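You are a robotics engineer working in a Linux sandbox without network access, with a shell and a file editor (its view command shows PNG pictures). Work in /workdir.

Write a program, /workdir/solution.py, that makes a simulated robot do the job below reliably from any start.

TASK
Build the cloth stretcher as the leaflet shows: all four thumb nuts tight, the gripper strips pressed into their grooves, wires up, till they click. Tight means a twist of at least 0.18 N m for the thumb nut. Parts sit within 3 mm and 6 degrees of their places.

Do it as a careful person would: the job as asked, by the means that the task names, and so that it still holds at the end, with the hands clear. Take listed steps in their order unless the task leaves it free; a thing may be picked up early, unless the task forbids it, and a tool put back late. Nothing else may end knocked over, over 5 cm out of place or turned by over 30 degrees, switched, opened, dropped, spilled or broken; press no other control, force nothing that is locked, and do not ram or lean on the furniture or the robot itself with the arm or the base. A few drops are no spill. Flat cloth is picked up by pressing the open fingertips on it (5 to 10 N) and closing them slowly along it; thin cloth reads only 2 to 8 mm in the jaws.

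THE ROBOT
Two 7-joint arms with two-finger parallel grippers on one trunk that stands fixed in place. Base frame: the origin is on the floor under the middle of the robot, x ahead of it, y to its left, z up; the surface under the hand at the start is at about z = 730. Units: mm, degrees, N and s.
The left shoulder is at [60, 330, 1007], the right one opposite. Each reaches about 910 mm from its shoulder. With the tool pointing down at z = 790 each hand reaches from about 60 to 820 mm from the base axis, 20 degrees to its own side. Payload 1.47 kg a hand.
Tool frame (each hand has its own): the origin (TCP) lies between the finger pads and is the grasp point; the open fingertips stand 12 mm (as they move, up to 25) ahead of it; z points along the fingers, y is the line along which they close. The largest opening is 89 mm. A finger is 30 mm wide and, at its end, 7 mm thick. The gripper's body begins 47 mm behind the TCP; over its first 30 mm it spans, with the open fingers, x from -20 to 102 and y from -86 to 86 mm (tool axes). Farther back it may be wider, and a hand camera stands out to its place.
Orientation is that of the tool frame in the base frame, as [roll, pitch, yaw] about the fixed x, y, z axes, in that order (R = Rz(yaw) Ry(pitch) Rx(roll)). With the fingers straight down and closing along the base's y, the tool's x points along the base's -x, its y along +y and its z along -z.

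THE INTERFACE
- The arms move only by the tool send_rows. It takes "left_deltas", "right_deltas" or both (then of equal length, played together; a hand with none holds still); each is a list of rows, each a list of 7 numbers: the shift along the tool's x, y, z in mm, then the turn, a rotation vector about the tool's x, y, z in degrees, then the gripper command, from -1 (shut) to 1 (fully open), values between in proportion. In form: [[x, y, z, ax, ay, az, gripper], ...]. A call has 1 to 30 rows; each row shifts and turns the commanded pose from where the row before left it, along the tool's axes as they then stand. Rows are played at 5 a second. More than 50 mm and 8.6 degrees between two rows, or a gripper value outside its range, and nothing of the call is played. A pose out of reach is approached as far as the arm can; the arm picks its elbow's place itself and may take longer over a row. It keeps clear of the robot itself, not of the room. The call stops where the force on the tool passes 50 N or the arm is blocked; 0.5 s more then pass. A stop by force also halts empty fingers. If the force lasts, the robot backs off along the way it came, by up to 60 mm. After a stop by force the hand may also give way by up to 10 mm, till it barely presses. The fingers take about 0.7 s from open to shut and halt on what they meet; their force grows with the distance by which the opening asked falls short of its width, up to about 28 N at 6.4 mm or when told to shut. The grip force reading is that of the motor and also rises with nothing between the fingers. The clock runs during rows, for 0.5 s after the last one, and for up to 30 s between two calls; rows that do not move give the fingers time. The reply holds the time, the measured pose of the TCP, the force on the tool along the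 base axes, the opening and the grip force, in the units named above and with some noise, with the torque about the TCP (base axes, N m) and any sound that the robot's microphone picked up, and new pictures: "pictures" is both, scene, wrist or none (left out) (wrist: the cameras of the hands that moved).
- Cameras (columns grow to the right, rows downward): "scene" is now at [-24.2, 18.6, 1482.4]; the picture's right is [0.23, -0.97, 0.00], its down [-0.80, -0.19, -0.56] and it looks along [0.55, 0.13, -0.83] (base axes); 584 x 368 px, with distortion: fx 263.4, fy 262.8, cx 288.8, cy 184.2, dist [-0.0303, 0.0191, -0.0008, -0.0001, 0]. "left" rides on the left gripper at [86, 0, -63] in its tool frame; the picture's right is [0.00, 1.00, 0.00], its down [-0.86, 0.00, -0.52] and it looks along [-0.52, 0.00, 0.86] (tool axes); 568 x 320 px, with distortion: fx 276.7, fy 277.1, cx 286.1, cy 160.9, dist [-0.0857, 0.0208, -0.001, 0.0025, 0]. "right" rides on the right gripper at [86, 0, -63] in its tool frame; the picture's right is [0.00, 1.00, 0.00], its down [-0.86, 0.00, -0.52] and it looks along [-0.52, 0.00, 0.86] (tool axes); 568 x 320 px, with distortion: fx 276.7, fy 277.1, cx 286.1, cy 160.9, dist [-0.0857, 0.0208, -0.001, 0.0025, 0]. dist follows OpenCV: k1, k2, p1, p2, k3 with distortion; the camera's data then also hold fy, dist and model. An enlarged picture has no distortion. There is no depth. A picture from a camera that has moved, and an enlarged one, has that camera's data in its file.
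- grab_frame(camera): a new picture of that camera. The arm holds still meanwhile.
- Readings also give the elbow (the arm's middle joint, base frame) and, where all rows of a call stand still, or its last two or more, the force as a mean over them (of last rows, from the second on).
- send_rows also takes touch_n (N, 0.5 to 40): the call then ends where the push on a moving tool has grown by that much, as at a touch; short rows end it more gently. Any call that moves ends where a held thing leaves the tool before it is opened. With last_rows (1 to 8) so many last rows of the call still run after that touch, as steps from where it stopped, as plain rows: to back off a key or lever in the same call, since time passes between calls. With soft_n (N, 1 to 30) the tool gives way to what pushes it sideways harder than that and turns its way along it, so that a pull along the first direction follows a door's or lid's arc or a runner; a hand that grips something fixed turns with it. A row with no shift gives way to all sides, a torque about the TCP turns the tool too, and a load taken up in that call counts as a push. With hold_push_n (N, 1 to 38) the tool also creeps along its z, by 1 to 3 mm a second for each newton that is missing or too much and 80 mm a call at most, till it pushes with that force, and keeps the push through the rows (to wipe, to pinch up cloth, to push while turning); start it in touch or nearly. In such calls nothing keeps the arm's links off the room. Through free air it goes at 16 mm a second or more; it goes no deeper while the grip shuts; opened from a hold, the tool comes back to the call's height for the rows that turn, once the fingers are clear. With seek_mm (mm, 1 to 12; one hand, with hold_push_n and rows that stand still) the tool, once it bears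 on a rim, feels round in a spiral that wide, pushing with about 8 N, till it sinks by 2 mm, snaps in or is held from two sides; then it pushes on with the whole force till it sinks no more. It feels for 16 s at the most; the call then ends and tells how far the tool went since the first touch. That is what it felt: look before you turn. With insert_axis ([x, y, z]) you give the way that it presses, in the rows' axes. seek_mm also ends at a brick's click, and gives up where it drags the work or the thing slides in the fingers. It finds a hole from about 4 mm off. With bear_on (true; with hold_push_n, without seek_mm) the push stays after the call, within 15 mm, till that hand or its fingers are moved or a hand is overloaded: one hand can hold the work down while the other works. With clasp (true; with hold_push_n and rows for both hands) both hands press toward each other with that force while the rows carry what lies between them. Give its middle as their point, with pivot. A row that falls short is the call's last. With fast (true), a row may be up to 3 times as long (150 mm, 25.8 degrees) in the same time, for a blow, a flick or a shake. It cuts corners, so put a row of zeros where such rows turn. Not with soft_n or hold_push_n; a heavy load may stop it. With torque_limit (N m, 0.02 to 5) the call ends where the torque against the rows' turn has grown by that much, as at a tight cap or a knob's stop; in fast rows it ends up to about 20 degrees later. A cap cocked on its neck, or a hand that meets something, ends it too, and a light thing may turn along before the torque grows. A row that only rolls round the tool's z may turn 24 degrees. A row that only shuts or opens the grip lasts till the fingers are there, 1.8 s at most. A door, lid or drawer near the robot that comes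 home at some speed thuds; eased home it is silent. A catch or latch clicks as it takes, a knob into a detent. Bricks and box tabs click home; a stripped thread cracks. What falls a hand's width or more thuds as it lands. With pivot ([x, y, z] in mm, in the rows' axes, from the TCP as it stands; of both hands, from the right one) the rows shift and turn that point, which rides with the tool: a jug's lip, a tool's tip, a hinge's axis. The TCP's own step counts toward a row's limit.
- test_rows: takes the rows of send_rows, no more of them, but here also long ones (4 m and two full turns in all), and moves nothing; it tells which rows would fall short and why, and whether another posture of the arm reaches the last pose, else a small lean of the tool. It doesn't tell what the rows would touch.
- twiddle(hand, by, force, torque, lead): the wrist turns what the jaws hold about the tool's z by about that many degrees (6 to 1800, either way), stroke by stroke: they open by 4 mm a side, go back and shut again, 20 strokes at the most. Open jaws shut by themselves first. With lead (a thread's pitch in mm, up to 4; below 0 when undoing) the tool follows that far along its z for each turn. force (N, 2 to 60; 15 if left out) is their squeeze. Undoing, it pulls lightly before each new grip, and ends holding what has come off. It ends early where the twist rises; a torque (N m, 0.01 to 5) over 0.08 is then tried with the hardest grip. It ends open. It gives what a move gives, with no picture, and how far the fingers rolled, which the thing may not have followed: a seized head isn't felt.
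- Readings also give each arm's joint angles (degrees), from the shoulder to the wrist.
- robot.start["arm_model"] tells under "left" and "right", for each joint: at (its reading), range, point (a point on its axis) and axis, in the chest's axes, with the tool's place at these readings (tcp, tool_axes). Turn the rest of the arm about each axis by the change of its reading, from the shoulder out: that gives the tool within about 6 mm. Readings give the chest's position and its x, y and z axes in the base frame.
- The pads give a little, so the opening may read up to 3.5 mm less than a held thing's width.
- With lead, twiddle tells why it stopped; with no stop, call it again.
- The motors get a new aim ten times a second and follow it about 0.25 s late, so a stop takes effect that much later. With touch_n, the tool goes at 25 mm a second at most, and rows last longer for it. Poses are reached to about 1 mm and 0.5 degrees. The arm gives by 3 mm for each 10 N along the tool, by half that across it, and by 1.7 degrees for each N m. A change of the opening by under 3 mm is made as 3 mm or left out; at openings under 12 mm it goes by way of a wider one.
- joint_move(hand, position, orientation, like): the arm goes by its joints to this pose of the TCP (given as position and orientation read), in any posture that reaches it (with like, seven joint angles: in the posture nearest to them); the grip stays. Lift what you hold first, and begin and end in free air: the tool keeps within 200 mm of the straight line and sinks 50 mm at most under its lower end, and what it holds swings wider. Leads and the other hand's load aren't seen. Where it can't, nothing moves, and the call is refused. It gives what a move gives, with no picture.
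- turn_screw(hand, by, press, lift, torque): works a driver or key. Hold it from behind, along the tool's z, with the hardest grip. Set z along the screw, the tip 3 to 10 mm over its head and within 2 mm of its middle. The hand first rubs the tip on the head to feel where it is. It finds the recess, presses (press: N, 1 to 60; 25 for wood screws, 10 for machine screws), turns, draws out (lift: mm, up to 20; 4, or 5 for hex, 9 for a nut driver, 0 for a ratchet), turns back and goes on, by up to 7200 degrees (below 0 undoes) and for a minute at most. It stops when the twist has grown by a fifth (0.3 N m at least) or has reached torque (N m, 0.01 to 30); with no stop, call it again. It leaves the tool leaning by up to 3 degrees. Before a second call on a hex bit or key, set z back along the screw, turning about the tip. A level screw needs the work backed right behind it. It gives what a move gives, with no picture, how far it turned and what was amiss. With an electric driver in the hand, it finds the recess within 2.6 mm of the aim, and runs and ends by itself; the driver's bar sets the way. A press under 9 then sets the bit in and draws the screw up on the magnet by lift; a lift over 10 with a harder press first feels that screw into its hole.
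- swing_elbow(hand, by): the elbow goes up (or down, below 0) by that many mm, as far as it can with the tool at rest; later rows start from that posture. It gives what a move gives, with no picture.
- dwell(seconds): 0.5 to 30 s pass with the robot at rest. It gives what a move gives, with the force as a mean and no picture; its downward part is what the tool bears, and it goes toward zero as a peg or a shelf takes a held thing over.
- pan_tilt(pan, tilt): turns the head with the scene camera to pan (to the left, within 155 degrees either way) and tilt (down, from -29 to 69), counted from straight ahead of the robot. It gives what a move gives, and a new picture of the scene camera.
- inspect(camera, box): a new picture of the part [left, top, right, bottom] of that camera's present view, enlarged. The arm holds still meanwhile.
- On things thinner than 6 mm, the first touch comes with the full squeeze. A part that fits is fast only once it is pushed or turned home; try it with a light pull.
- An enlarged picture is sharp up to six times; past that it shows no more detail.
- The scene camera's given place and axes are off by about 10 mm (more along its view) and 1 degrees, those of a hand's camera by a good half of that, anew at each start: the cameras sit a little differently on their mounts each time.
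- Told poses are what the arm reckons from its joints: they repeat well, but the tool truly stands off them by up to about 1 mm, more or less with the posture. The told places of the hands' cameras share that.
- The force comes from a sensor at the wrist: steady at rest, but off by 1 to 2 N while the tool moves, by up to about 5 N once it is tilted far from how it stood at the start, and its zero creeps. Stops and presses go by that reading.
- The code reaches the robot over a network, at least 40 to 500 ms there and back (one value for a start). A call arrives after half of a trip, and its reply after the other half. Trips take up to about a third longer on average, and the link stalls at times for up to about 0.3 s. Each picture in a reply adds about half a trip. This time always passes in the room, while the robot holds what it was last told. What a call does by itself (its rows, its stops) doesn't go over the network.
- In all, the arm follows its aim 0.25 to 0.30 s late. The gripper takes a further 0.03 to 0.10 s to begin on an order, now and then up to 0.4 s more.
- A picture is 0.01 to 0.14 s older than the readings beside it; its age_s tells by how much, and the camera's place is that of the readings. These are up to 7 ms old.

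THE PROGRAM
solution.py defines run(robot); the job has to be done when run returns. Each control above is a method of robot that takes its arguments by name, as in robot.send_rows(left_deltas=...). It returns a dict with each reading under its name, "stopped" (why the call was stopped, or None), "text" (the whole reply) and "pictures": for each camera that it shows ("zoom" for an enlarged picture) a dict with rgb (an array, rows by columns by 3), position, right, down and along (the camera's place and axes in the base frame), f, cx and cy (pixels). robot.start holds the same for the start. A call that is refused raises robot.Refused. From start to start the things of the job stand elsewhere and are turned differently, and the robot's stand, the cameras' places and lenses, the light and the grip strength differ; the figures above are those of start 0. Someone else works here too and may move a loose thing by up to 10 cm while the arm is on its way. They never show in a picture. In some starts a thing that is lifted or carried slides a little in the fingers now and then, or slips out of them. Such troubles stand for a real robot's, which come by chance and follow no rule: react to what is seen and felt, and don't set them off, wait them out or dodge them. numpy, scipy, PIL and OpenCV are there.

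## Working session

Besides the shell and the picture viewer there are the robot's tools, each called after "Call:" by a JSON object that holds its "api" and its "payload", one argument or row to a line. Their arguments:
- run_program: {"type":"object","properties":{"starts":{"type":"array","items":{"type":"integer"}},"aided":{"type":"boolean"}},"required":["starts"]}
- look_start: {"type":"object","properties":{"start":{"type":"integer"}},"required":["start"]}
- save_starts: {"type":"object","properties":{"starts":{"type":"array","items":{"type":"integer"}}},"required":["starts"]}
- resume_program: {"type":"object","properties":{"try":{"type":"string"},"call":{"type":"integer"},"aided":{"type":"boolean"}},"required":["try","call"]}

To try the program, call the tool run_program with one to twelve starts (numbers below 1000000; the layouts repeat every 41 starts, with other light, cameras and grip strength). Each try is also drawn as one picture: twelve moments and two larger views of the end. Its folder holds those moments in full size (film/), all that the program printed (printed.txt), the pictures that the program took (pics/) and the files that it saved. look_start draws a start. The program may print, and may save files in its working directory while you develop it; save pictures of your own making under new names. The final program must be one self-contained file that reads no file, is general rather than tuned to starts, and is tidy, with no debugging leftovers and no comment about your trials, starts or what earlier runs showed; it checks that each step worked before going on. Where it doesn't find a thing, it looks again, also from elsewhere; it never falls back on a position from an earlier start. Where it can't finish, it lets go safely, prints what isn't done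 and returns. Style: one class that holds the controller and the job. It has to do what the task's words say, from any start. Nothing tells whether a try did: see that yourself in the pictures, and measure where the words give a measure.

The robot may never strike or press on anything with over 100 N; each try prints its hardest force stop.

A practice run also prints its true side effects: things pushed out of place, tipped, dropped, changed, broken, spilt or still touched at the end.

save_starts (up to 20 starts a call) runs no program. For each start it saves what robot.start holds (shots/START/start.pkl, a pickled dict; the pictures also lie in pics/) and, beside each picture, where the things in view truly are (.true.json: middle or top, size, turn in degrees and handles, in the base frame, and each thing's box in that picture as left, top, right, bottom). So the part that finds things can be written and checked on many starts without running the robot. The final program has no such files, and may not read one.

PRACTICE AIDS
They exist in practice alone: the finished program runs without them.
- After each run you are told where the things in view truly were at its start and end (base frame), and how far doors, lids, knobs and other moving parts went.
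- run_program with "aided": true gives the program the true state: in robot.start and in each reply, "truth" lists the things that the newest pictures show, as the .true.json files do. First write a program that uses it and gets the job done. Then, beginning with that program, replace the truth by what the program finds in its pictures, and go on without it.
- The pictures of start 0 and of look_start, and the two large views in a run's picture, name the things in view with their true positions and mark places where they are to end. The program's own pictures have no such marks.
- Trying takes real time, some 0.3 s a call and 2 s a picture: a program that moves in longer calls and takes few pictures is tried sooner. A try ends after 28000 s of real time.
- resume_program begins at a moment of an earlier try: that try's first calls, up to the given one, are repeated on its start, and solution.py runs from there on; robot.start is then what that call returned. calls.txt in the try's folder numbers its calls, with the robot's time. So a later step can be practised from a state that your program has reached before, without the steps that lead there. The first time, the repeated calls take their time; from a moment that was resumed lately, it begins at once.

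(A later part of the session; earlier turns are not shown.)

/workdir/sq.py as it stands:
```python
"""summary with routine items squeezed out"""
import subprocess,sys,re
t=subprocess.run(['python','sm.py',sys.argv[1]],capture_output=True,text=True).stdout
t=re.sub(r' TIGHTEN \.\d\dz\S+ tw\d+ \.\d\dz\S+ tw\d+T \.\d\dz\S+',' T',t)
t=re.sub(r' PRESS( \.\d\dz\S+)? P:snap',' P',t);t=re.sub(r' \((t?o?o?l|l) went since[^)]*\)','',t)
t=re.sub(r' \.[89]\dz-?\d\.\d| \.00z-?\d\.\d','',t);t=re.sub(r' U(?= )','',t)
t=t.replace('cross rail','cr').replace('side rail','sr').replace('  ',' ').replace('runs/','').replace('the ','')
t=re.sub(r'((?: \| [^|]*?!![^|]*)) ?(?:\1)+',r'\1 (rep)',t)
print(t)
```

```bash
cd /workdir && python sq.py 044 | cut -c1-1500
```

```text
044_start251 ASIDE brace PD | cheek: 11 p4 p-1 | cheek: 1 | brace: 15 p1 SLIDE [-50. 10.] | cr: 1 | cr: ASIDE cr PD -0 | sr: 0 | sr: 0 | nut: 10 p6 T | nut: 13 p13 f7 T | nut: 6 T | nut: ASIDE nut PD 7 T | strip: 6 p6 f3 p2 PRESS !!strip does not sit in its place!! PRESS !!strip does not sit in its place!! SWEEP (strip) ASIDE strip !!strip holds fast in its place!! | strip: 2 P | strip: 2 PRESS P:snap | strip: 4 p2 P SLIDE [48.42 -2.66] END cpu 248.18 real 1995.81
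044_start252 ASIDE brace PD | cheek: 6 p0 | cheek: 12 p10 p10 f5 p9 11 p10 p0 | brace: 15 p0 SLIDE [-15. -5.] | cr: 0 | cr: 0 | sr: 0 | sr: 1 | nut: !!fingers did not close well on nut!! | nut: 12 p12 f6 T | nut: 9 p6 T | nut: ASIDE nut PD 6 T | nut: 12 p12 f7 T | strip: 4 p5 f2 P | strip: 2 P | strip: 5 p5 f1 PRESS P:snap | strip: 2 PRESS P:snap END cpu 125.26 real 1829.98
044_start253 ASIDE brace PD | cheek: <81 stopped in row 11 (left hand): held thing left tool;> !!cheek slipped out of fingers!! SWEEP (cheek) | cheek: 12 p8 p6 f-0 | cheek: 10 p0 | brace: 15 p0 | cr: 1 | cr: 1 | sr: ASIDE sr PD 8 p7 f1 | sr: 0 | nut: 6 T | nut: ASIDE nut PD 7 T | nut: ASIDE nut PD 6 T | nut: ASIDE nut PD 11 p11 f6 T | strip: !!strip is no longer where it was!! | strip: 2 P | strip: 6 p2 P | strip: 4 p1 P | strip: 6 p5 f2 PRESS P:snap END cpu 189.08 real 1904.65
044_start254 ASIDE brace PD | cheek: 11 p7 p7 f-1 | cheek: 0 | brace: 1 | cr: 1 | cr: 0 | sr: 7 p7 f-1 | sr: 1 | nut: 11 p12 f6 T | nut: ASIDE nut PD 11 p6 T | nut: 11 p10 f5 T | nut: 6 T | strip: ASIDE strip PD 5 p6 f2 P | strip: 7 p6 f2 P | strip: 2 P | strip: 4 p5 f1 P END cpu 189.97 real 1932.25
044_start255 ASIDE brace PD ASIDE strip PD ASIDE nut PD | cheek: 12 p9 p8 f-0 | cheek: 10 p8 p-1 | brace: 42 p4 p1 SLIDE [-30. -20.] | cr: 1 | cr: -0 | sr: -0 | sr: 7 p-0 | nut: 11 p11 f5 .79z6.4 T | nut: !!fingers did not close well on nut!! | nut: 6 T | nut: ASIDE nut PD 7 T SLIDE [-10. -5.] | nut: 7 T | strip: 2 P | strip: 5 p5 f1 P | strip: 2 PRESS P:snap | strip: ASIDE strip ROLL PD 2 P END cpu 195.20 real 1989.30
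044_start256 SWEEP (nut) ASIDE brace PD | cheek: -0 | cheek: 2 | brace: 1 SLIDE [-15. -5.] | cr: 1 | cr: ASIDE cr PD 0 | sr: 1 | sr: 1 | nut: <373 stopped in row 8 (right hand): held thing left tool;> !!nut slipped out of fingers!! | nut: ASIDE nut PD ASIDE nut PD ASIDE nut PD 6 T | nut: 5 T | nut: 10 p10 f6 T | nut: ASIDE nut PD <598 stopped in row 4 (left hand): held thing left tool; > !!nut slipped out of fingers!! SWEEP (nut) | nut: 7 T | strip: 2 P | strip: 5 p1 P | strip: 3 PRESS P:snap | strip: 4 p5 f2 P END cpu 254.83 real 1979.55
044_start257 ASIDE brace PD | cheek: 11 p0 | cheek: 12 p9 p4 p7 1 | brace: -0 | cr: 0 | cr: 0 | sr: 8 p0 | sr: 5 p0 | nut: 6 T | nut: 6 T | nut: ASIDE nut PD 6 T | nut: ASIDE nut PD 6 T | strip: 1 P | strip: ASIDE strip ROLL PD 2 P | strip: 2 PRESS P:snap | strip: 4 p4 f3 P END cpu 170.78 real 1975.41
044_start258 ASIDE brace PD | cheek: 6 p-0 | cheek: 1 | brace: 1 | cr: 0 | cr: -0 | sr: 0 | sr: 1 | nut: 11 p11 f5 T | nut: 6 T | nut: ASIDE nut !!fingers did not close well on nut!! | nut: ASIDE nut PD 6 T | nut: ASIDE nut PD 12 p11 f6 T | strip: 1 P | strip: 7 p6 f2 P | strip: <670 stopped in row 6 (right hand): held thing left tool;> !!strip slipped out of fingers!! | strip: 1 PRESS P:snap | strip: 1 P END cpu 144.86 real 1860.80
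044_start259 SWEEP (nut) ASIDE brace PD ASIDE strip PD | cheek: 0 | cheek: 12 p11 f-0 ASIDE nut PD | brace: 1 SLIDE [-60. 35.] | cr: 1 | cr: !!fingers did not close well on cr!! | cr: -0 | sr: 11 p0 | sr: 9 p1 | nut: !!fingers met something beside nut!! | nut: 6 T | nut: ASIDE nut PD 7 T | nut: ASIDE nut PD 6 T | nut: !!fingers met something beside nut!! (rep) SWEEP (nut) | nut: !!no loose nut is in sight!! SWEEP (nut) | nut: !!fingers met something beside nut!! | nut: 11 p7 T | strip: !!no strip lies where one was seen!! SWEEP (strip) | strip: ASIDE strip ROLL !!fingers met something beside strip!! | strip: 2 PRESS .74z7.4 !!strip does not sit in its place!! ASIDE strip !!strip holds fast in its place!! | strip: 1 PRESS P:snap | strip: ASIDE strip PD <1237 stopped in row 8 (right hand): held thing left tool;> !!strip slipped out of fingers!! | strip: 5 p6 f3 5 p6 f2 5 p5 f2 2 P | strip: ASIDE strip ROLL !!fingers met something beside strip!! | strip: ASIDE strip ROLL !!fingers did not close well on strip!! SWEEP (strip) | strip: !!no loose strip is in sight!! SWEEP (strip) | strip: !!no loose strip is in sight!! | strip: ASIDE strip ROLL PD !!no strip lies where one was seen!! | strip: ASIDE strip ROLL !!fingers did not close well on strip!! | strip: ASIDE strip ROLL PD ASIDE strip ROLL !!fingers did not close well on strip!! | strip: ASIDE strip PD ASIDE strip ROLL !!fingers did not close well on strip!! | strip: ASIDE strip ROLL PD ASIDE strip ROLL !!fingers did not close 
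044_start260 ASIDE brace PD | cheek: 6 p0 | cheek: 0 | brace: 39 p19 p16 p1 | cr: 0 | cr: 11 p1 | sr: 22 p0 | sr: -0 | nut: 10 p10 f4 T | nut: 12 p12 f6 T | nut: 6 T | nut: ASIDE nut PD 6 T | strip: ASIDE strip ROLL PD 2 P | strip: 1 p1 6 p12 f11 p9 f7 8 p8 f13 13 p13 p6 7 p12 f12 <732 arm is stretched; short by 3.0 mm and 1.0 degrees)> 19 <736 arm is stretched; short by 4.0 mm and 2.0 degrees)> p8 <746 arm is stretched; short by 5.0 mm and 1.0 degrees)> <747 arm is stretched; short by 3.0 mm and 1.0 degrees)> 15 <756 arm is stretched; short by 3.0 mm and 2.0 degrees)> 6 !!strip does not go into its place!! PD | strip: 1 P | strip: 6 p5 f1 P | strip: 6 p5 f1 !!strip does not sit in its place!! ASIDE strip PD | strip: 6 p5 f1 P END cpu 247.11 real 2623.59
044_start261 ASIDE brace PD | cheek: 6 p6 f-1 | cheek: 0 | brace: 19 p19 f1 | cr: 0 | cr: 0 | sr: 5 p0 | sr: 0 | nut: 10 p12 f5 T | nut: ASIDE nut PD 7 T | nut: 12 p13 f7 T | nut: 12 p12 f7 T | strip: 2 P | strip: 1 P | strip: 4 p5 f1 5 p5 f2 P | strip: 6 p5 f1 P END cpu 142.26 real 1834.77
044_start262 ASIDE brace PD | cheek: 0 | cheek: 12 p10 p0 | brace: 37 p20 p1 p1 SLIDE [-65. 25.] | cr: 0 | cr: -0 | sr: -0 | sr: 0 | nut: 6 T | nut: 6 T | nut: ASIDE nut PD 6 T | nut: ASIDE nut PD 6 T | strip: <588 heard: thud | stopped in row 6 (right hand): held thing > !!strip slipped out of fingers!! | strip: 5 p6 f5 5 p5 f6 5 p5 f1 .79z0.6 P | strip: 2 P | strip: ASIDE strip PD 2 P | strip: ASIDE strip PD 2 P SLIDE [ 59.8 -23.16] END cpu 154.34 real 1893.42
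```

```bash
cd /workdir && wc -l src/*.py && cat src/60_fasten.py src/70_run.py
```

```text
   394 src/00_head.py
   309 src/10_class.py
   218 src/20_see.py
   547 src/30_find.py
   405 src/40_pick.py
   262 src/50_build.py
    56 src/60_fasten.py
    81 src/70_run.py
  2272 total

    # ------------------------------------------------------------ fastening

    def tighten(self, nut):
        """Turns a nut down till the twist rises, and checks that it bears on the rail. One that spins there is off its thread."""
        def around(hand, height):
            axis = (self.base.pose @ nut.place @ shift(*self.rims('nut', nut.place).mean(0)[:2], height + 3))[:3, 3]
            return shift(*axis) @ turn(z=heading(axis - self.shoulder[hand]) + 75) @ FINGERS_DOWN @ shift(z=-fingertip(width))

        width, tight, idle = nut.shape.size[1], False, 0
        hand = min(HANDS, key=lambda hand: self.strain(hand, around(hand, 24)) + apart(self.tool(hand), around(hand, 24))[0] / 500)
        for _ in range(7):
            self.check_seated(nut, self.hover(hand, around(hand, 24), width + 12, nut))
            height = self.ends(nut, nut.place)[:, 2].mean()
            if tight and height < 2.5:
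                nut.fast = True
                return
            if idle > 1:
                self.unseat(nut)
            self.reach_in(hand, around(hand, max(height, 0)), 'nut')
            reply = self.call('twiddle', hand=hand, by=1200, force=15, torque=TIGHT, lead=THREAD_PITCH)
            tight = 'rose to the torque' in (reply['stopped'] or '')
            idle += height < 1.5 and not tight
            nut.pose = nut.place @ shift(z=max(0, height - THREAD_PITCH * reply.get('fingers rolled', 0) / 360))
            self.back_off(hand, shift(z=22) @ self.aim[hand])
        raise Trouble('the nut does not get tight')

    def press_pose(self, strip, spot):
        """The best hand, and its pose in the base's frame, to press on a spot along a strip with shut fingers."""
        obstacles, options = self.obstacles([strip]), []
        for hand, (cost, pose) in itertools.product(HANDS, self.fingertip_poses(strip.place @ shift(spot, 0, 16))):
            cost += self.effort(hand, self.base.pose @ pose, 0, obstacles, 30)
            options.append((cost + apart(self.tool(hand), self.base.pose @ pose)[0] / 1000, len(options), hand, pose))
        if min(options)[0] == np.inf:
            raise Trouble('no hand reaches the strip to press it')
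        return min(options)[2:]

    def press(self, strip):
        """Presses a strip down, a little harder at each step, till it clicks."""
        for spot in (0, -30, 30):
            hand, pose = self.press_pose(strip, spot)
            self.check_seated(strip, self.hover(hand, shift(z=30) @ self.base.pose @ pose, 0, strip))
            self.line(hand, shift(z=6) @ self.base.pose @ pose)
            heard = self.line(hand, shift(z=-5) @ self.base.pose @ pose, (1.6, 2), touch_n=4).get('heard', '')
            while 'snap' not in heard and self.load(hand)[2] < HARDEST_PRESS and (self.tool(hand) - self.base.pose @ pose)[2, 3] > -6:
                step = np.r_[(GIVE * self.load(hand))[:2], -2.5]
                heard = self.line(hand, shift(*step) @ self.aim[hand], (1.3, 2)).get('heard', '')
            self.note('pressed', heard, self.load(hand), (self.tool(hand) - self.base.pose @ pose)[:3, 3])
            empty = self.load(hand)[2] < 10
            self.line(hand, shift(z=35) @ self.aim[hand], (6, 2))
            if 'snap' in heard:
                strip.pose, strip.fast = strip.place, True
                return
            if empty:
                break
        self.unseat(strip)

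    # ------------------------------------------------------------ the job

    def get_ready(self):
        for hand in HANDS:
            self.unwind(hand)
        self.calibrate()

    def next_step(self, kind):
        """Does the next thing that this step of the leaflet needs."""
        unfastened = [part for part in self.built() if part.kind == kind and not part.fast]
        if unfastened and kind in SMALL:
            (self.tighten if kind == 'nut' else self.press)(unfastened[0])
        elif unfastened:
            part = unfastened[0]
            stand = self.best_viewpoint(self.pose_of(part)[:3, 3], 300, self.about(UP))
            self.check_seated(part, self.hover(stand.hand, stand.pose, OPEN, part))
            part.fast = True
        else:
            self.make_room()
            if kind not in ('cheek', 'brace') and apart(self.working_pose(), self.base.pose)[0] > 1:
                self.slide_base(self.working_pose())
            self.add(kind)

    def missing(self, kind):
        return len(PLACES[kind]) - sum(part.kind == kind and part.fast for part in self.parts)

    def free_hands(self):
        """Draws both hands back and lays down what they hold."""
        for hand in sorted(HANDS, key=lambda hand: -self.tool(hand)[2, 3]):
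            part = self.held[hand]
            if part:
                self.feel(hand, self.snap(hand))
            else:
                self.set_jaws(hand, max(self.width(hand) + 8, 20))
            if self.clearance(hand, self.tool(hand), self.obstacles()) < 10:
                self.back_off(hand, shift(z=20 + (HOLDS[part.kind].depth if part else 20)) @ self.aim[hand], (5, 3))
        for hand in HANDS:
            if self.held[hand]:
                self.park(OTHER[hand])
                self.set_aside(hand)

    def persist(self, done, step, tries):
        """Repeats a step till done() holds. After a trouble it frees the hands and looks the table over."""
        shaken = False
        while not done():
            try:
                if shaken and self.mat:
                    self.free_hands()
                    self.survey()
                shaken = False
                step()
                self.dead_ends, self.vain_searches = [], 0
            except MISHAPS as trouble:
                self.note('TROUBLE', trouble)
                shaken, tries = True, tries - 1
                if not tries or self.vain_searches > 3:
                    raise
                print(f'Trying again: {trouble}.')

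    def run(self):
        try:
            self.persist(lambda: self.fixtures, self.get_ready, 3)
            home = self.base.pose
            for kind in PLACES:
                for left in reversed(range(len(PLACES[kind]))):
                    self.persist(lambda: self.missing(kind) <= left, lambda: self.next_step(kind), 10)
            self.persist(lambda: apart(self.base.pose, home)[0] < 40, lambda: self.slide_base(home), 2)
        except MISHAPS as trouble:
            print(f'Stopped: {trouble}.')
        for leave in (self.free_hands, *[lambda hand=hand: self.park(hand) for hand in HANDS]):
            try:
                leave()
            except MISHAPS as trouble:
                print(f'While leaving: {trouble}.')
        undone = [f'{self.missing(kind)} x {kind}' for kind in PLACES if self.missing(kind)]
        print('Not done: ' + ', '.join(undone) + '.' if undone else 'The stretcher is built.')


def run(robot):
    StretcherJob(robot).run()
```

```bash
cd /workdir && cat src/40_pick.py
```

```text
    # ------------------------------------------------------------ planning grasps

    @staticmethod
    def grasps(kind, pose):
        """Ways to take a part from its upper side, each with the tool's pose in the part's frame, the cheapest first."""
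        shape, hold = SHAPES[kind], HOLDS[kind]
        middle = pose @ shift(*shape.middle)
        if kind == 'nut':
            flat = abs(pose[2, 2]) > .99
            yaws = range(0, 360, 15) if flat else heading(pose[:3, 2]) + np.array([0, 180])
            sides, width = [shift(*middle[:3, 3]) @ turn(z=yaw) for yaw in yaws], shape.size[1]
            heights, half = hold.heights, 7 * abs(pose[2, 2]) + 13 * norm(pose[:2, 2]) * (.6 if abs(pose[2, 2]) > .3 else 1)
        else:
            roll = max((0, 90, 180, 270), key=lambda roll: (middle @ turn(x=roll))[2, 2])
            sides = [middle @ turn(x=roll) @ turn(z=yaw) for yaw in (0, 180)]
            width, half = shape.size[[2, 1] if roll % 180 else [1, 2]] / (1, 2)
            heights = (3, 6, 9) if roll % 180 else hold.heights
        options = []
        ends = () if kind == 'nut' else (-.42 * shape.size[0], .42 * shape.size[0])
        shallow = () if kind == 'nut' else (max(2 * half - 7, 9.4),)
        leans = range(-60, 61, 12) if kind == 'nut' else range(-48, 49, 12)
        for spot, (rank, height), lean in itertools.product(hold.spots + ends, enumerate(heights + shallow), leans):
            tip = (height if height in shallow else min(height, max(2 * half - 6, 3))) - half + 16 * abs(np.sin(np.radians(lean)))
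            ahead = 11 * np.clip(lean / 24, -1, 1) * (kind == 'nut')
            local = shift(spot - ahead, 0, tip) @ turn(y=lean) @ FINGERS_DOWN @ shift(z=-fingertip(width))
            for side in sides:
                tool = inverse(pose) @ side @ local
                if side is sides[0] and gap(placed((tool, gripper_boxes(width + 8)[-5:])), placed((np.eye(4), shape.bulk))) < 3:
                    break
                options.append(Record(tool=tool, width=width, firm=spot not in ends and height not in shallow,
                                      cost=(spot / 45) ** 2 + .4 * rank + 2 * (height in shallow) + abs(lean) / 24 + (lean / 30) ** 2))
        return sorted(options, key=lambda grasp: grasp.cost)

    def effort(self, hand, pose, width, obstacles, rise=0., twist_limit=150):
        """What it costs to work at this pose with the jaws this wide; infinite if out of reach or in the way of things."""
        strain = max(self.strain(hand, shift(z=up) @ pose, twist_limit) for up in {0, rise})
        if strain == np.inf:
            return strain
        spans = gripper_boxes(width)
        spans[:, 0, 2] -= 40
        other = gap(placed((pose, spans)), self.parked[OTHER[hand]], 50)
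        tips, body = gap(placed((pose, spans[:2])), obstacles, 5), gap(placed((pose, spans[2:])), obstacles, 15)
        return strain + (15 - body) / 10 + (50 - other) / 30 if tips > .9 and body > 3 and other > 0 else np.inf

    def pick_effort(self, hand, pose, grasp, obstacles):
        """The cost of taking a part that lies in this pose, and the opening to come with."""
        for room, extra in ((14, 0), (7, .7)):
            cost = self.effort(hand, pose @ grasp.tool, grasp.width + room, obstacles)
            if cost < np.inf:
                return cost + extra, grasp.width + room
        return np.inf, None

    def open_places(self, kind):
        taken = [part.place for part in self.parts if part.kind == kind and part.carrier == 'base']
        return [place for place in PLACES[kind] if all(apart(place, other)[0] > 1 for other in taken)]

    def best_place(self, hand, kind, grasp, obstacles):
        """The easiest of the open places for a part in this grasp: its cost and the part's pose on the base."""
        options = [(np.inf, None)]
        if grasp.firm and -grasp.tool[2, 2] > (.98 if kind == 'nut' else .6) and abs(grasp.tool[2, 1]) < .1:
            for place in self.open_places(kind):
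                yaws = [-self.polar(hand, self.base.pose @ place @ grasp.tool)[5]] if kind == 'nut' else (0, 180)
                for yaw in yaws:
                    tool = self.base.pose @ place @ shift(z=1.5) @ turn(z=yaw) @ grasp.tool
                    cost = self.effort(hand, tool, grasp.width + 8, obstacles, HOLDS[kind].depth + 12)
                    options.append((cost, place @ turn(z=yaw)))
        return min(options, key=lambda option: option[0])

    def direct_plan(self, part, pose):
        """The best hand and grasp to take a part from this pose straight to a place, or None."""
        obstacles, best = self.obstacles([part]), None
        for grasp, hand in itertools.product(self.grasps(part.kind, pose), HANDS):
            if best and grasp.cost >= best.cost:
                break
            if self.strain(hand, pose @ grasp.tool) < np.inf:
                cost = grasp.cost + self.best_place(hand, part.kind, grasp, obstacles)[0]
                if cost < (best.cost if best else np.inf):
                    effort, opening = self.pick_effort(hand, pose, grasp, obstacles)
                    if cost + effort < (best.cost if best else np.inf):
                        best = Plan(hand, grasp, opening, cost + effort)
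        return best

    def pick_plans(self, part, pose, extra=()):
        """All ways to take a part up from this pose, roughly the best first."""
        obstacles = self.obstacles([part], extra)
        for grasp, hand in itertools.product(self.grasps(part.kind, pose), HANDS):
            effort, opening = self.pick_effort(hand, pose, grasp, obstacles)
            if effort < np.inf:
                yield Plan(hand, grasp, opening, grasp.cost + effort)

    def loose_plans(self, part):
        """Ways to take a bar with the jaws level and askew to it, so that it falls into line as they close."""
        obstacles, body = self.obstacles([part]), placed((part.pose, part.shape.bulk))
        roll = wrap(np.degrees(np.arctan2(part.pose[2, 1], part.pose[2, 2])), 90)
        level = part.pose @ shift(*part.shape.middle) @ turn(x=-roll) @ shift(*-part.shape.middle)
        for grasp, skew, hand in itertools.product(self.grasps(part.kind, level), (0, 15, -15, 30, -30, 45, -45), HANDS):
            pivot = apply(level @ grasp.tool, (0, 0, fingertip(grasp.width)))
            pose = shift(*pivot) @ turn(z=skew) @ shift(*-pivot) @ level
            tool = pose @ grasp.tool
            if self.strain(hand, tool) < np.inf and gap(placed((shift(z=9) @ pose, part.shape.bulk)), obstacles, 1) > 0:
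                openings = (width for width in np.arange(grasp.width + 10, OPEN, 6)
                            if gap(placed((tool @ shift(z=9), gripper_boxes(width)[:2])), body, 5) > 3)
                opening = next(openings, None)
                if opening and (effort := self.effort(hand, tool, opening, obstacles)) < np.inf:
                    climbs = gap(placed((shift(z=2) @ pose, part.shape.bulk)), obstacles, 1) < 0
                    yield Plan(hand, grasp, opening, grasp.cost + effort + abs(skew) / 20 + 2 * climbs, inverse(part.pose) @ pose)

    def free_spots(self, part):
        """Level poses on the mat with room around the part, those between the hands first."""
        obstacles, spots = self.obstacles([part], self.building_site(part.kind)), []
        room = part.shape.bulk + [[-16], [16]]
        room[:, :, 2] = 1.5, 60
        here = inverse(self.mat.pose) @ self.pose_of(part)
        nearby = [shift(*here[:2, 3]) @ turn(z=heading(here[:3, 0])) @ shift(0, y) for y in (14, -14, 11, -11, 20, -20)]
        depth, yaws = (100, (0,)) if part.kind == 'nut' else (150, (0, 45, 90, 135))
        grid = [shift(x, y) @ turn(z=yaw) for x in range(-depth, depth + 1, 25) for y in range(-425, 426, 25) for yaw in yaws]
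        grid.sort(key=lambda spot: max(norm((apply(self.mat.pose, spot[:3, 3]) - self.shoulder[hand])[:2]) for hand in HANDS))
        for spot in (nearby if part.kind == 'brace' else []) + grid:
            pose = self.mat.pose @ shift(z=8) @ spot
            overhang = abs(apply(spot, [(s * .3 * part.shape.size[0], 0, 0) for s in (-1, 1)]))[:, :2] - (160, 435)
            if overhang.max() <= 0 and gap(placed((pose, room)), obstacles, 1) > 0:
                spots.append(pose)
        return spots

    @staticmethod
    def rests(kind, grasp):
        """Costs and poses over a spot in which a part in this grasp can be let go. A tilted nut falls flat by itself."""
        axis = unit(grasp.tool[:3, 1] * (1, 1, 0)) if kind == 'nut' else np.array([1., 0, 0])
        hand = gripper_boxes(grasp.width + 10)
        for angle in (0, 30, -30, 90, -90, 180) if kind == 'nut' else (0, 90, -90, 180):
            rest = turn(*angle * axis) @ shift(*-SHAPES[kind].middle)
            tool, underside = rest @ grasp.tool, lowest(rest, SHAPES[kind].bulk)
            drop = max(0, underside - lowest(tool, hand[:2]) + 1.5)
            if tool[2, 2] < -.45 and abs(tool[2, 1]) < .5 and drop < 6 and lowest(tool, hand[2:]) > underside - drop + 3:
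                yield (angle / 20) ** 2 + drop / 2 + 6 * (1 + tool[2, 2]), shift(z=drop - underside) @ rest

    def way_down(self, part, plans, good=lambda pose: True):
        """One of the plans and a free pose to lay the part down in: upright and such that good(pose), or handy to turn further."""
        def turning_grasps(rest):
            return [grasp for grasp in self.grasps(part.kind, rest) if part.kind != 'nut'
                    or any(turned[2, 2] > rest[2, 2] + .5 for _, turned in self.rests(part.kind, grasp))][:12]

        options = sorted(((plan.cost + cost, plan, rest) for plan in plans for cost, rest in self.rests(part.kind, plan.grasp)),
                         key=lambda option: option[0])
        options = [option for option in options if option[0] < options[0][0] + 6]
        options = [option for hand in HANDS for option in [option for option in options if option[1].hand == hand][:5]]
        options.sort(key=lambda option: option[0])
        options = [(plan, rest, turning_grasps(rest) if rest[2, 2] < .8 else None) for _, plan, rest in options]
        obstacles, spots = self.obstacles([part]), self.free_spots(part)
        good_spot = functools.cache(lambda k: good(spots[k]))
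        for limit, k, (plan, rest, grasps) in itertools.product((1.5, 4), range(min(len(spots), 160)), options):
            poses = [spots[k] @ turn(z=yaw) @ rest for yaw in range(0, 360, 45 if part.kind == 'nut' else 180)]
            efforts = [self.effort(plan.hand, pose @ plan.grasp.tool, plan.grasp.width + 10, obstacles, 25) for pose in poses]
            for effort, pose in sorted(zip(efforts, poses), key=lambda option: option[0]):
                if effort < limit and (good_spot(k) if grasps is None else any(
                        self.pick_effort(hand, pose, grasp, obstacles)[0] < limit for grasp in grasps for hand in HANDS)):
                    return plan, pose
        return None, None

    # ------------------------------------------------------------ taking up and putting down

    def take(self, part, plan):
        """Takes a part up: the grip, a short lift and a look at how it sits."""
        hand = plan.hand
        self.park(OTHER[hand])
        part.origin = part.pose @ plan.askew
        self.seize(part, plan)
        self.tug(hand)
        self.lift(hand)
        self.feel(hand, self.snap(hand))

    def tug(self, hand):
        """Tries a nut or strip that lies at one of its places with a light pull. If it holds, it is let go and counts as seated."""
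        part, start = self.held[hand], self.aim[hand]
        for place in self.open_places(part.kind) if part.kind in SMALL else ():
            offset = apply(inverse(self.base.pose @ place), self.pose_of(part)[:3, 3])
            if norm(offset - 2 * UP) < 8 and self.line(hand, shift(z=5) @ start, (1.6, 1), touch_n=3)['stopped']:
                self.line(hand, start, (2, 1))
                self.let_go(hand, 'base')
                part.place, part.pose, part.fast = place, place @ shift(z=max(offset[2], 0)), part.kind == 'strip'
                raise Trouble(f'the {part.kind} holds fast in its place')

    def lift(self, hand):
        """Lifts the held part straight up; if something is over it, first back along the fingers or along its length."""
        def room(step):
            path = [step / 2 + 4 * UP] + [step + height * UP for height in (4, 20, 40, 60, 80)]
            return min(-1, *[self.clearance(hand, shift(*point) @ start, obstacles) for point in path])

        start, obstacles, along = self.aim[hand], self.obstacles(), self.pose_of(self.held[hand])[:3, 0]
        step = max(0 * UP, -55 * start[:3, 2], *[distance * along for distance in (25, -25, 50, -50)], key=room)
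        if step.any():
            self.line(hand, shift(*step + 4 * UP) @ start, (5, 3), touch_n=15)
        self.back_off(hand, shift(z=30) @ self.aim[hand], (8, 3))

    def seize(self, part, plan):
        """Grips a part, loose or in the other hand, after a last look and a guarded approach."""
        hand, grasp = plan.hand, plan.grasp
        self.grip[hand] = 2 * plan.opening / OPEN - 1
        self.travel(hand, self.pose_of(part) @ plan.askew @ grasp.tool @ shift(z=-55))
        view, before = self.snap(hand), part.pose
        if part.carrier:
            self.search([view], part, np.eye(3), (2, 2, 2, .5, .5, .5))
        result = self.fit([view], [part], [(part, (1.2, 1.2, .6, .5, .5, .7))], (3, 2, 1.2, .8))[0]
        self.note('seize', result, self.tint([view], part))
        if result.share < .3 or result.share + self.tint([view], part) < .85:
            part.pose = before
            raise Trouble(f'the {part.kind} is no longer where it was')
        goal = self.pose_of(part) @ plan.askew @ grasp.tool
        self.close_on(hand, goal, grasp.width, part.kind)
        part.pose = inverse(grasp.tool)
        part.pose[[0, 2], 3] -= (inverse(goal) @ self.tool(hand))[[0, 2], 3]
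        part.carrier, part.grasp, self.held[hand] = hand, grasp, part

    def reach_in(self, hand, goal, kind):
        """Moves the open fingers in around something, ready to stop at a touch."""
        self.line(hand, goal @ shift(z=-24))
        if self.line(hand, goal, (5, 3), touch_n=7)['stopped'] and apart(self.tool(hand), goal)[0] > 2:
            self.line(hand, goal @ shift(z=-55))
            self.give_up(hand, goal, f'the fingers met something beside the {kind}')

    def close_on(self, hand, goal, width, kind):
        opening = self.width(hand)
        self.reach_in(hand, goal, kind)
        self.set_jaws(hand, 0)
        if not -4.5 < self.width(hand) - width < 4:
            self.set_jaws(hand, max(opening, self.width(hand) + 8))
            self.line(hand, goal @ shift(z=-55))
            self.give_up(hand, goal, f'the fingers did not close well on the {kind}')

    def back_off(self, hand, pose, pace=(12, 4)):
        """A straight move to a pose, or as near to it as the arm reaches."""
        self.line(hand, self.reachable(hand, pose), pace)

    def feel(self, hand, view):
        """Checks how the held part sits between the pads, and follows it if it has slid."""
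        part = self.held[hand]
        share = self.fit([view], [part], [(part, (.6, .3, .6, .3, .3, .3))], (2, 1.4, 1, .7))[0].share
        for sigma in (1.5, 5):
            if share < .65:
                before = part.pose
                self.search([view], part, np.eye(3), (sigma, .2, .7 * sigma, .2, sigma, .2))
                better = self.fit([view], [part], [(part, (1, .3, 1, .3, 1, .3))], (1.5, 1, .7))[0].share
                share, part.pose = (better, part.pose) if better > share + .15 else (share, before)
        self.follow_slide([view], part)
        part.grasp = Record(tool=inverse(part.pose), width=part.grasp.width, firm=part.grasp.firm, cost=0.)

    def follow_slide(self, views, part):
        """Looks for a tall held part further out along the fingers, and takes that pose if it fits clearly better."""
        def merit():
            return self.search(views, part, np.eye(3), (.2, .1, .2, .1, .2, .1)) + self.fit(views, [part], [], (.7,))[0].share

        if part.kind in SMALL:
            return
        start, fingers = part.pose, placed((np.eye(4), gripper_boxes(part.grasp.width - 6)[:2]))
        options = [(merit() + .35, 0, start)]
        for slide in range(3, 40, 6):
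            if gap(placed((shift(z=slide - 3) @ start, part.shape.bulk)), fingers) < 0:
                part.pose = shift(z=slide) @ start
                self.search(views, part, np.eye(3), (3, .2, 2.5, .2, 4, .2))
                self.fit(views, [part], [(part, (1, .3, 1, .3, 1, .3))], (1.5, 1, .7))
                options.append((merit(), slide, part.pose))
        part.pose = max(options)[2]

    def carry(self, hand, pose):
        """Brings the held part to a pose. A tall one may slide far on the way, so it is looked at before the last of its descent."""
        part = self.held[hand]
        if part.kind not in SMALL:
            self.travel(hand, self.reachable(hand, shift(z=part.shape.size[2] / 2) @ pose @ inverse(part.pose)))
            self.feel(hand, self.snap(hand))
        self.travel(hand, pose @ inverse(part.pose))

    def let_go(self, hand, carrier=None, room=10):
        """Opens the jaws a little and backs away along the fingers."""
        part, tool = self.held[hand], self.tool(hand)
        self.releases.append((part.kind, self.pose_of(part)[:3, 3]))
        part.pose = (inverse(self.base.pose) if carrier else np.eye(4)) @ tool @ part.pose
        part.carrier, self.held[hand] = carrier, None
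        self.set_jaws(hand, part.grasp.width + room)
        self.back_off(hand, self.aim[hand] @ shift(z=-48))

    def put_down(self, hand, pose):
        """Sets the held part down in this pose."""
        part = self.held[hand]
        self.carry(hand, shift(z=20) @ pose)
        self.feel(hand, self.snap(hand))
        goal = pose @ inverse(part.pose)
        self.line(hand, shift(z=10) @ goal)
        self.line(hand, shift(z=-1.5) @ goal, (3, 3), touch_n=3)
        self.let_go(hand)
        part.sure = False

    def set_aside(self, hand, good=lambda pose: True):
        """Lays the held part down on a free spot."""
        part = self.held[hand]
        plans = [Plan(hand, part.grasp)]
        poses = self.way_down(part, plans, good)[1], self.way_down(part, plans)[1], part.origin
        self.put_down(hand, next(pose for pose in poses if pose is not None))

    def move_aside(self, part, good):
        """Lays a part down anew, the right way up or nearer to that, and such that good(pose); tells whether there was a way."""
        if part.kind != 'nut' and part.pose[2, 2] < .5 and self.roll_over(part, good):
            return True
        plans = list(self.pick_plans(part, part.pose))
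        askew = itertools.islice(self.loose_plans(part), 40) if part.kind != 'nut' and all(plan.cost > 4 for plan in plans) else ()
        plan, pose = self.way_down(part, [*plans, *askew], good)
        if plan:
            self.take(part, plan)
            self.put_down(plan.hand, pose)
        return plan is not None or (not plans and self.drag(part))

    @staticmethod
    def fingertip_poses(point):
        """Poses that set the shut fingertips down on a point, each with a cost."""
        for yaw, lean in itertools.product(range(0, 360, 30), (0, 12, -12, 24, -24, 40, -40)):
            pose = point @ turn(z=yaw) @ turn(y=lean) @ FINGERS_DOWN @ shift(-13 * np.sign(lean), 0, -fingertip(0))
            yield abs(lean) / 12 + abs(wrap(yaw, 180)) / 90, pose

    def drags(self, part):
        """Ways to draw a part over the ground, the best first: hand, pose of the shut fingertips, step, and whether they go behind it.

        They press on its top unless that would topple it.
        """
        obstacles, middle, sizes = self.obstacles([part]), apply(part.pose, part.shape.middle), part.shape.size
        height = abs(part.pose[2, 2]) * sizes[2] + norm(part.pose[2, int(part.kind != 'nut'):2]) * sizes[1]
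        top = shift(*middle + height / 2 * UP) @ turn(z=heading(part.pose[:3, 0]))
        now, options = gap(placed((part.pose, part.shape.bulk)), obstacles), []
        tall = part.kind != 'nut' and height > .8 * abs(part.pose[2, 1:3]) @ sizes[:0:-1]
        for distance, angle in itertools.product((20, 40, 70), range(0, 360, 90 if tall else 45)):
            step = distance * (top @ turn(z=angle))[:3, 0]
            way = [placed((shift(*share * step + 2 * UP) @ part.pose, part.shape.bulk)) for share in (.25, .5, .75, 1)]
            inward = self.ground(middle + 2 * step) > self.table or step @ (self.mat.pose[:3, 3] - middle) > 0
            if inward and min(gap(body, obstacles) for body in way) > min(now, 0) - 1:
                plans = itertools.islice(self.pick_plans(part, shift(*step) @ part.pose), 4)
                far = min(norm(middle + step - shoulder) for shoulder in self.shoulder.values())
                cost = min((plan.cost for plan in plans), default=far / 20) + distance / 40
                options.append((cost, len(options), step, tall and angle % 180 > 0))
        for _, _, step, behind in sorted(options):
            points = [shift(*(4 - height) * UP - back * unit(step)) @ top for back in (20, 28, 36)] if behind else [top]
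            stages = (0, self.obstacles() if behind else obstacles), (.5, obstacles), (1, obstacles)
            touches = [(cost + k / 2 + sum(self.effort(hand, shift(*share * step) @ pose, 0, things) for share, things in stages),
                        hand, pose) for k, point in enumerate(points) for cost, pose in self.fingertip_poses(point) for hand in HANDS]
            cost, hand, pose = min(touches, key=lambda touch: touch[0])
            if cost < np.inf:
                yield hand, pose, step, behind

    def drag(self, part):
        """Draws a part that cannot be gripped into the open; tells whether there was a way."""
        way = next(self.drags(part), None)
        if not way:
            return False
        hand, pose, step, behind = way
        self.park(OTHER[hand])
        self.grip[hand] = -1.
        self.travel(hand, pose @ shift(z=-50))
        if behind:
            self.reach_in(hand, pose, part.kind)
            self.line(hand, shift(*step) @ pose, (4, 2), touch_n=10)
        else:
            self.line(hand, shift(z=6) @ pose)
            if self.line(hand, shift(z=-8) @ pose, (2, 2), touch_n=3)['stopped']:
                rows = self.still(hand, 4) + self.rows(hand, [self.aim[hand], shift(*step) @ self.aim[hand]], (4, 2))
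                self.send(hand, rows, hold_push_n=5, insert_axis=(-pose[2, :3]).tolist())
        part.pose, part.sure = shift(*.7 * (self.tool(hand) - pose)[:2, 3]) @ part.pose, False
        self.back_off(hand, shift(z=6) @ self.aim[hand] @ shift(z=-45))
        return True

    def handovers(self, part, plan):
        """Ways to pass a bar to the other hand a quarter turn nearer to upright: cost, the bar's pose and the other's grasp."""
        giver, taker, obstacles = plan.hand, OTHER[plan.hand], self.obstacles([part])
        faces = [turn(x=roll) for roll in (0, 90, -90, 180)]
        first = min(faces, key=lambda face: face[:3, 2] @ plan.grasp.tool[:3, 2])
        second = next(face for face in faces if abs(face[:3, 2] @ first[:3, 2]) < .5)
        fingers = placed((plan.grasp.tool, gripper_boxes(plan.grasp.width + 14)))
        grasps = [grasp for grasp in self.grasps(part.kind, inverse(second)) if grasp.firm
                  and gap(placed((grasp.tool, gripper_boxes(grasp.width + 14))), fingers) > 10][:4]
        sides = [np.array([0, s * SIDE[giver], 1]) / np.sqrt(2) for s in (1, -1)]
        normals = [first[:3, 2], second[:3, 2]]
        slant = frame(np.c_[(*sides, np.cross(*sides))] @ np.c_[(*normals, np.cross(*normals))].T, 0)
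        for grasp, x, y, z, yaw in itertools.product(grasps, (400, 480), (-120, 0, 120), (80, 190), (-20, 0, 20)):
            pose = shift(x, y, self.table + z) @ turn(z=yaw) @ slant
            tools = (giver, pose @ plan.grasp.tool), (taker, pose @ grasp.tool)
            cost = grasp.cost + z / 100 + sum(self.strain(hand, tool) + (self.polar(hand, tool)[5] / 120) ** 2 for hand, tool in tools)
            if cost < np.inf and gap(placed((pose, part.shape.bulk), *[(tool, gripper_boxes(50)) for _, tool in tools]), obstacles) > 25:
                yield cost, pose, grasp

    def roll_over(self, part, good):
        """Turns a bar that lies on its side or back by passing it from hand to hand; tells whether there was a way."""
        plans = sorted(self.pick_plans(part, part.pose), key=lambda plan: plan.cost)[:16]
        options = [(plan.cost + cost, plan, pose, grasp) for plan in plans for cost, pose, grasp in self.handovers(part, plan)]
        if not options:
            return False
        _, plan, pose, grasp = min(options, key=lambda option: option[0])
        giver, taker = plan.hand, OTHER[plan.hand]
        self.take(part, plan)
        self.travel(giver, pose @ inverse(part.pose))
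        self.feel(giver, self.snap(giver))
        self.seize(part, Plan(taker, grasp, grasp.width + 14))
        self.held[giver] = None
        self.set_jaws(giver, plan.grasp.width + 14)
        self.back_off(giver, self.aim[giver] @ shift(z=-70))
        self.park(giver)
        self.feel(taker, self.snap(taker))
        self.set_aside(taker, good)
        return True
```

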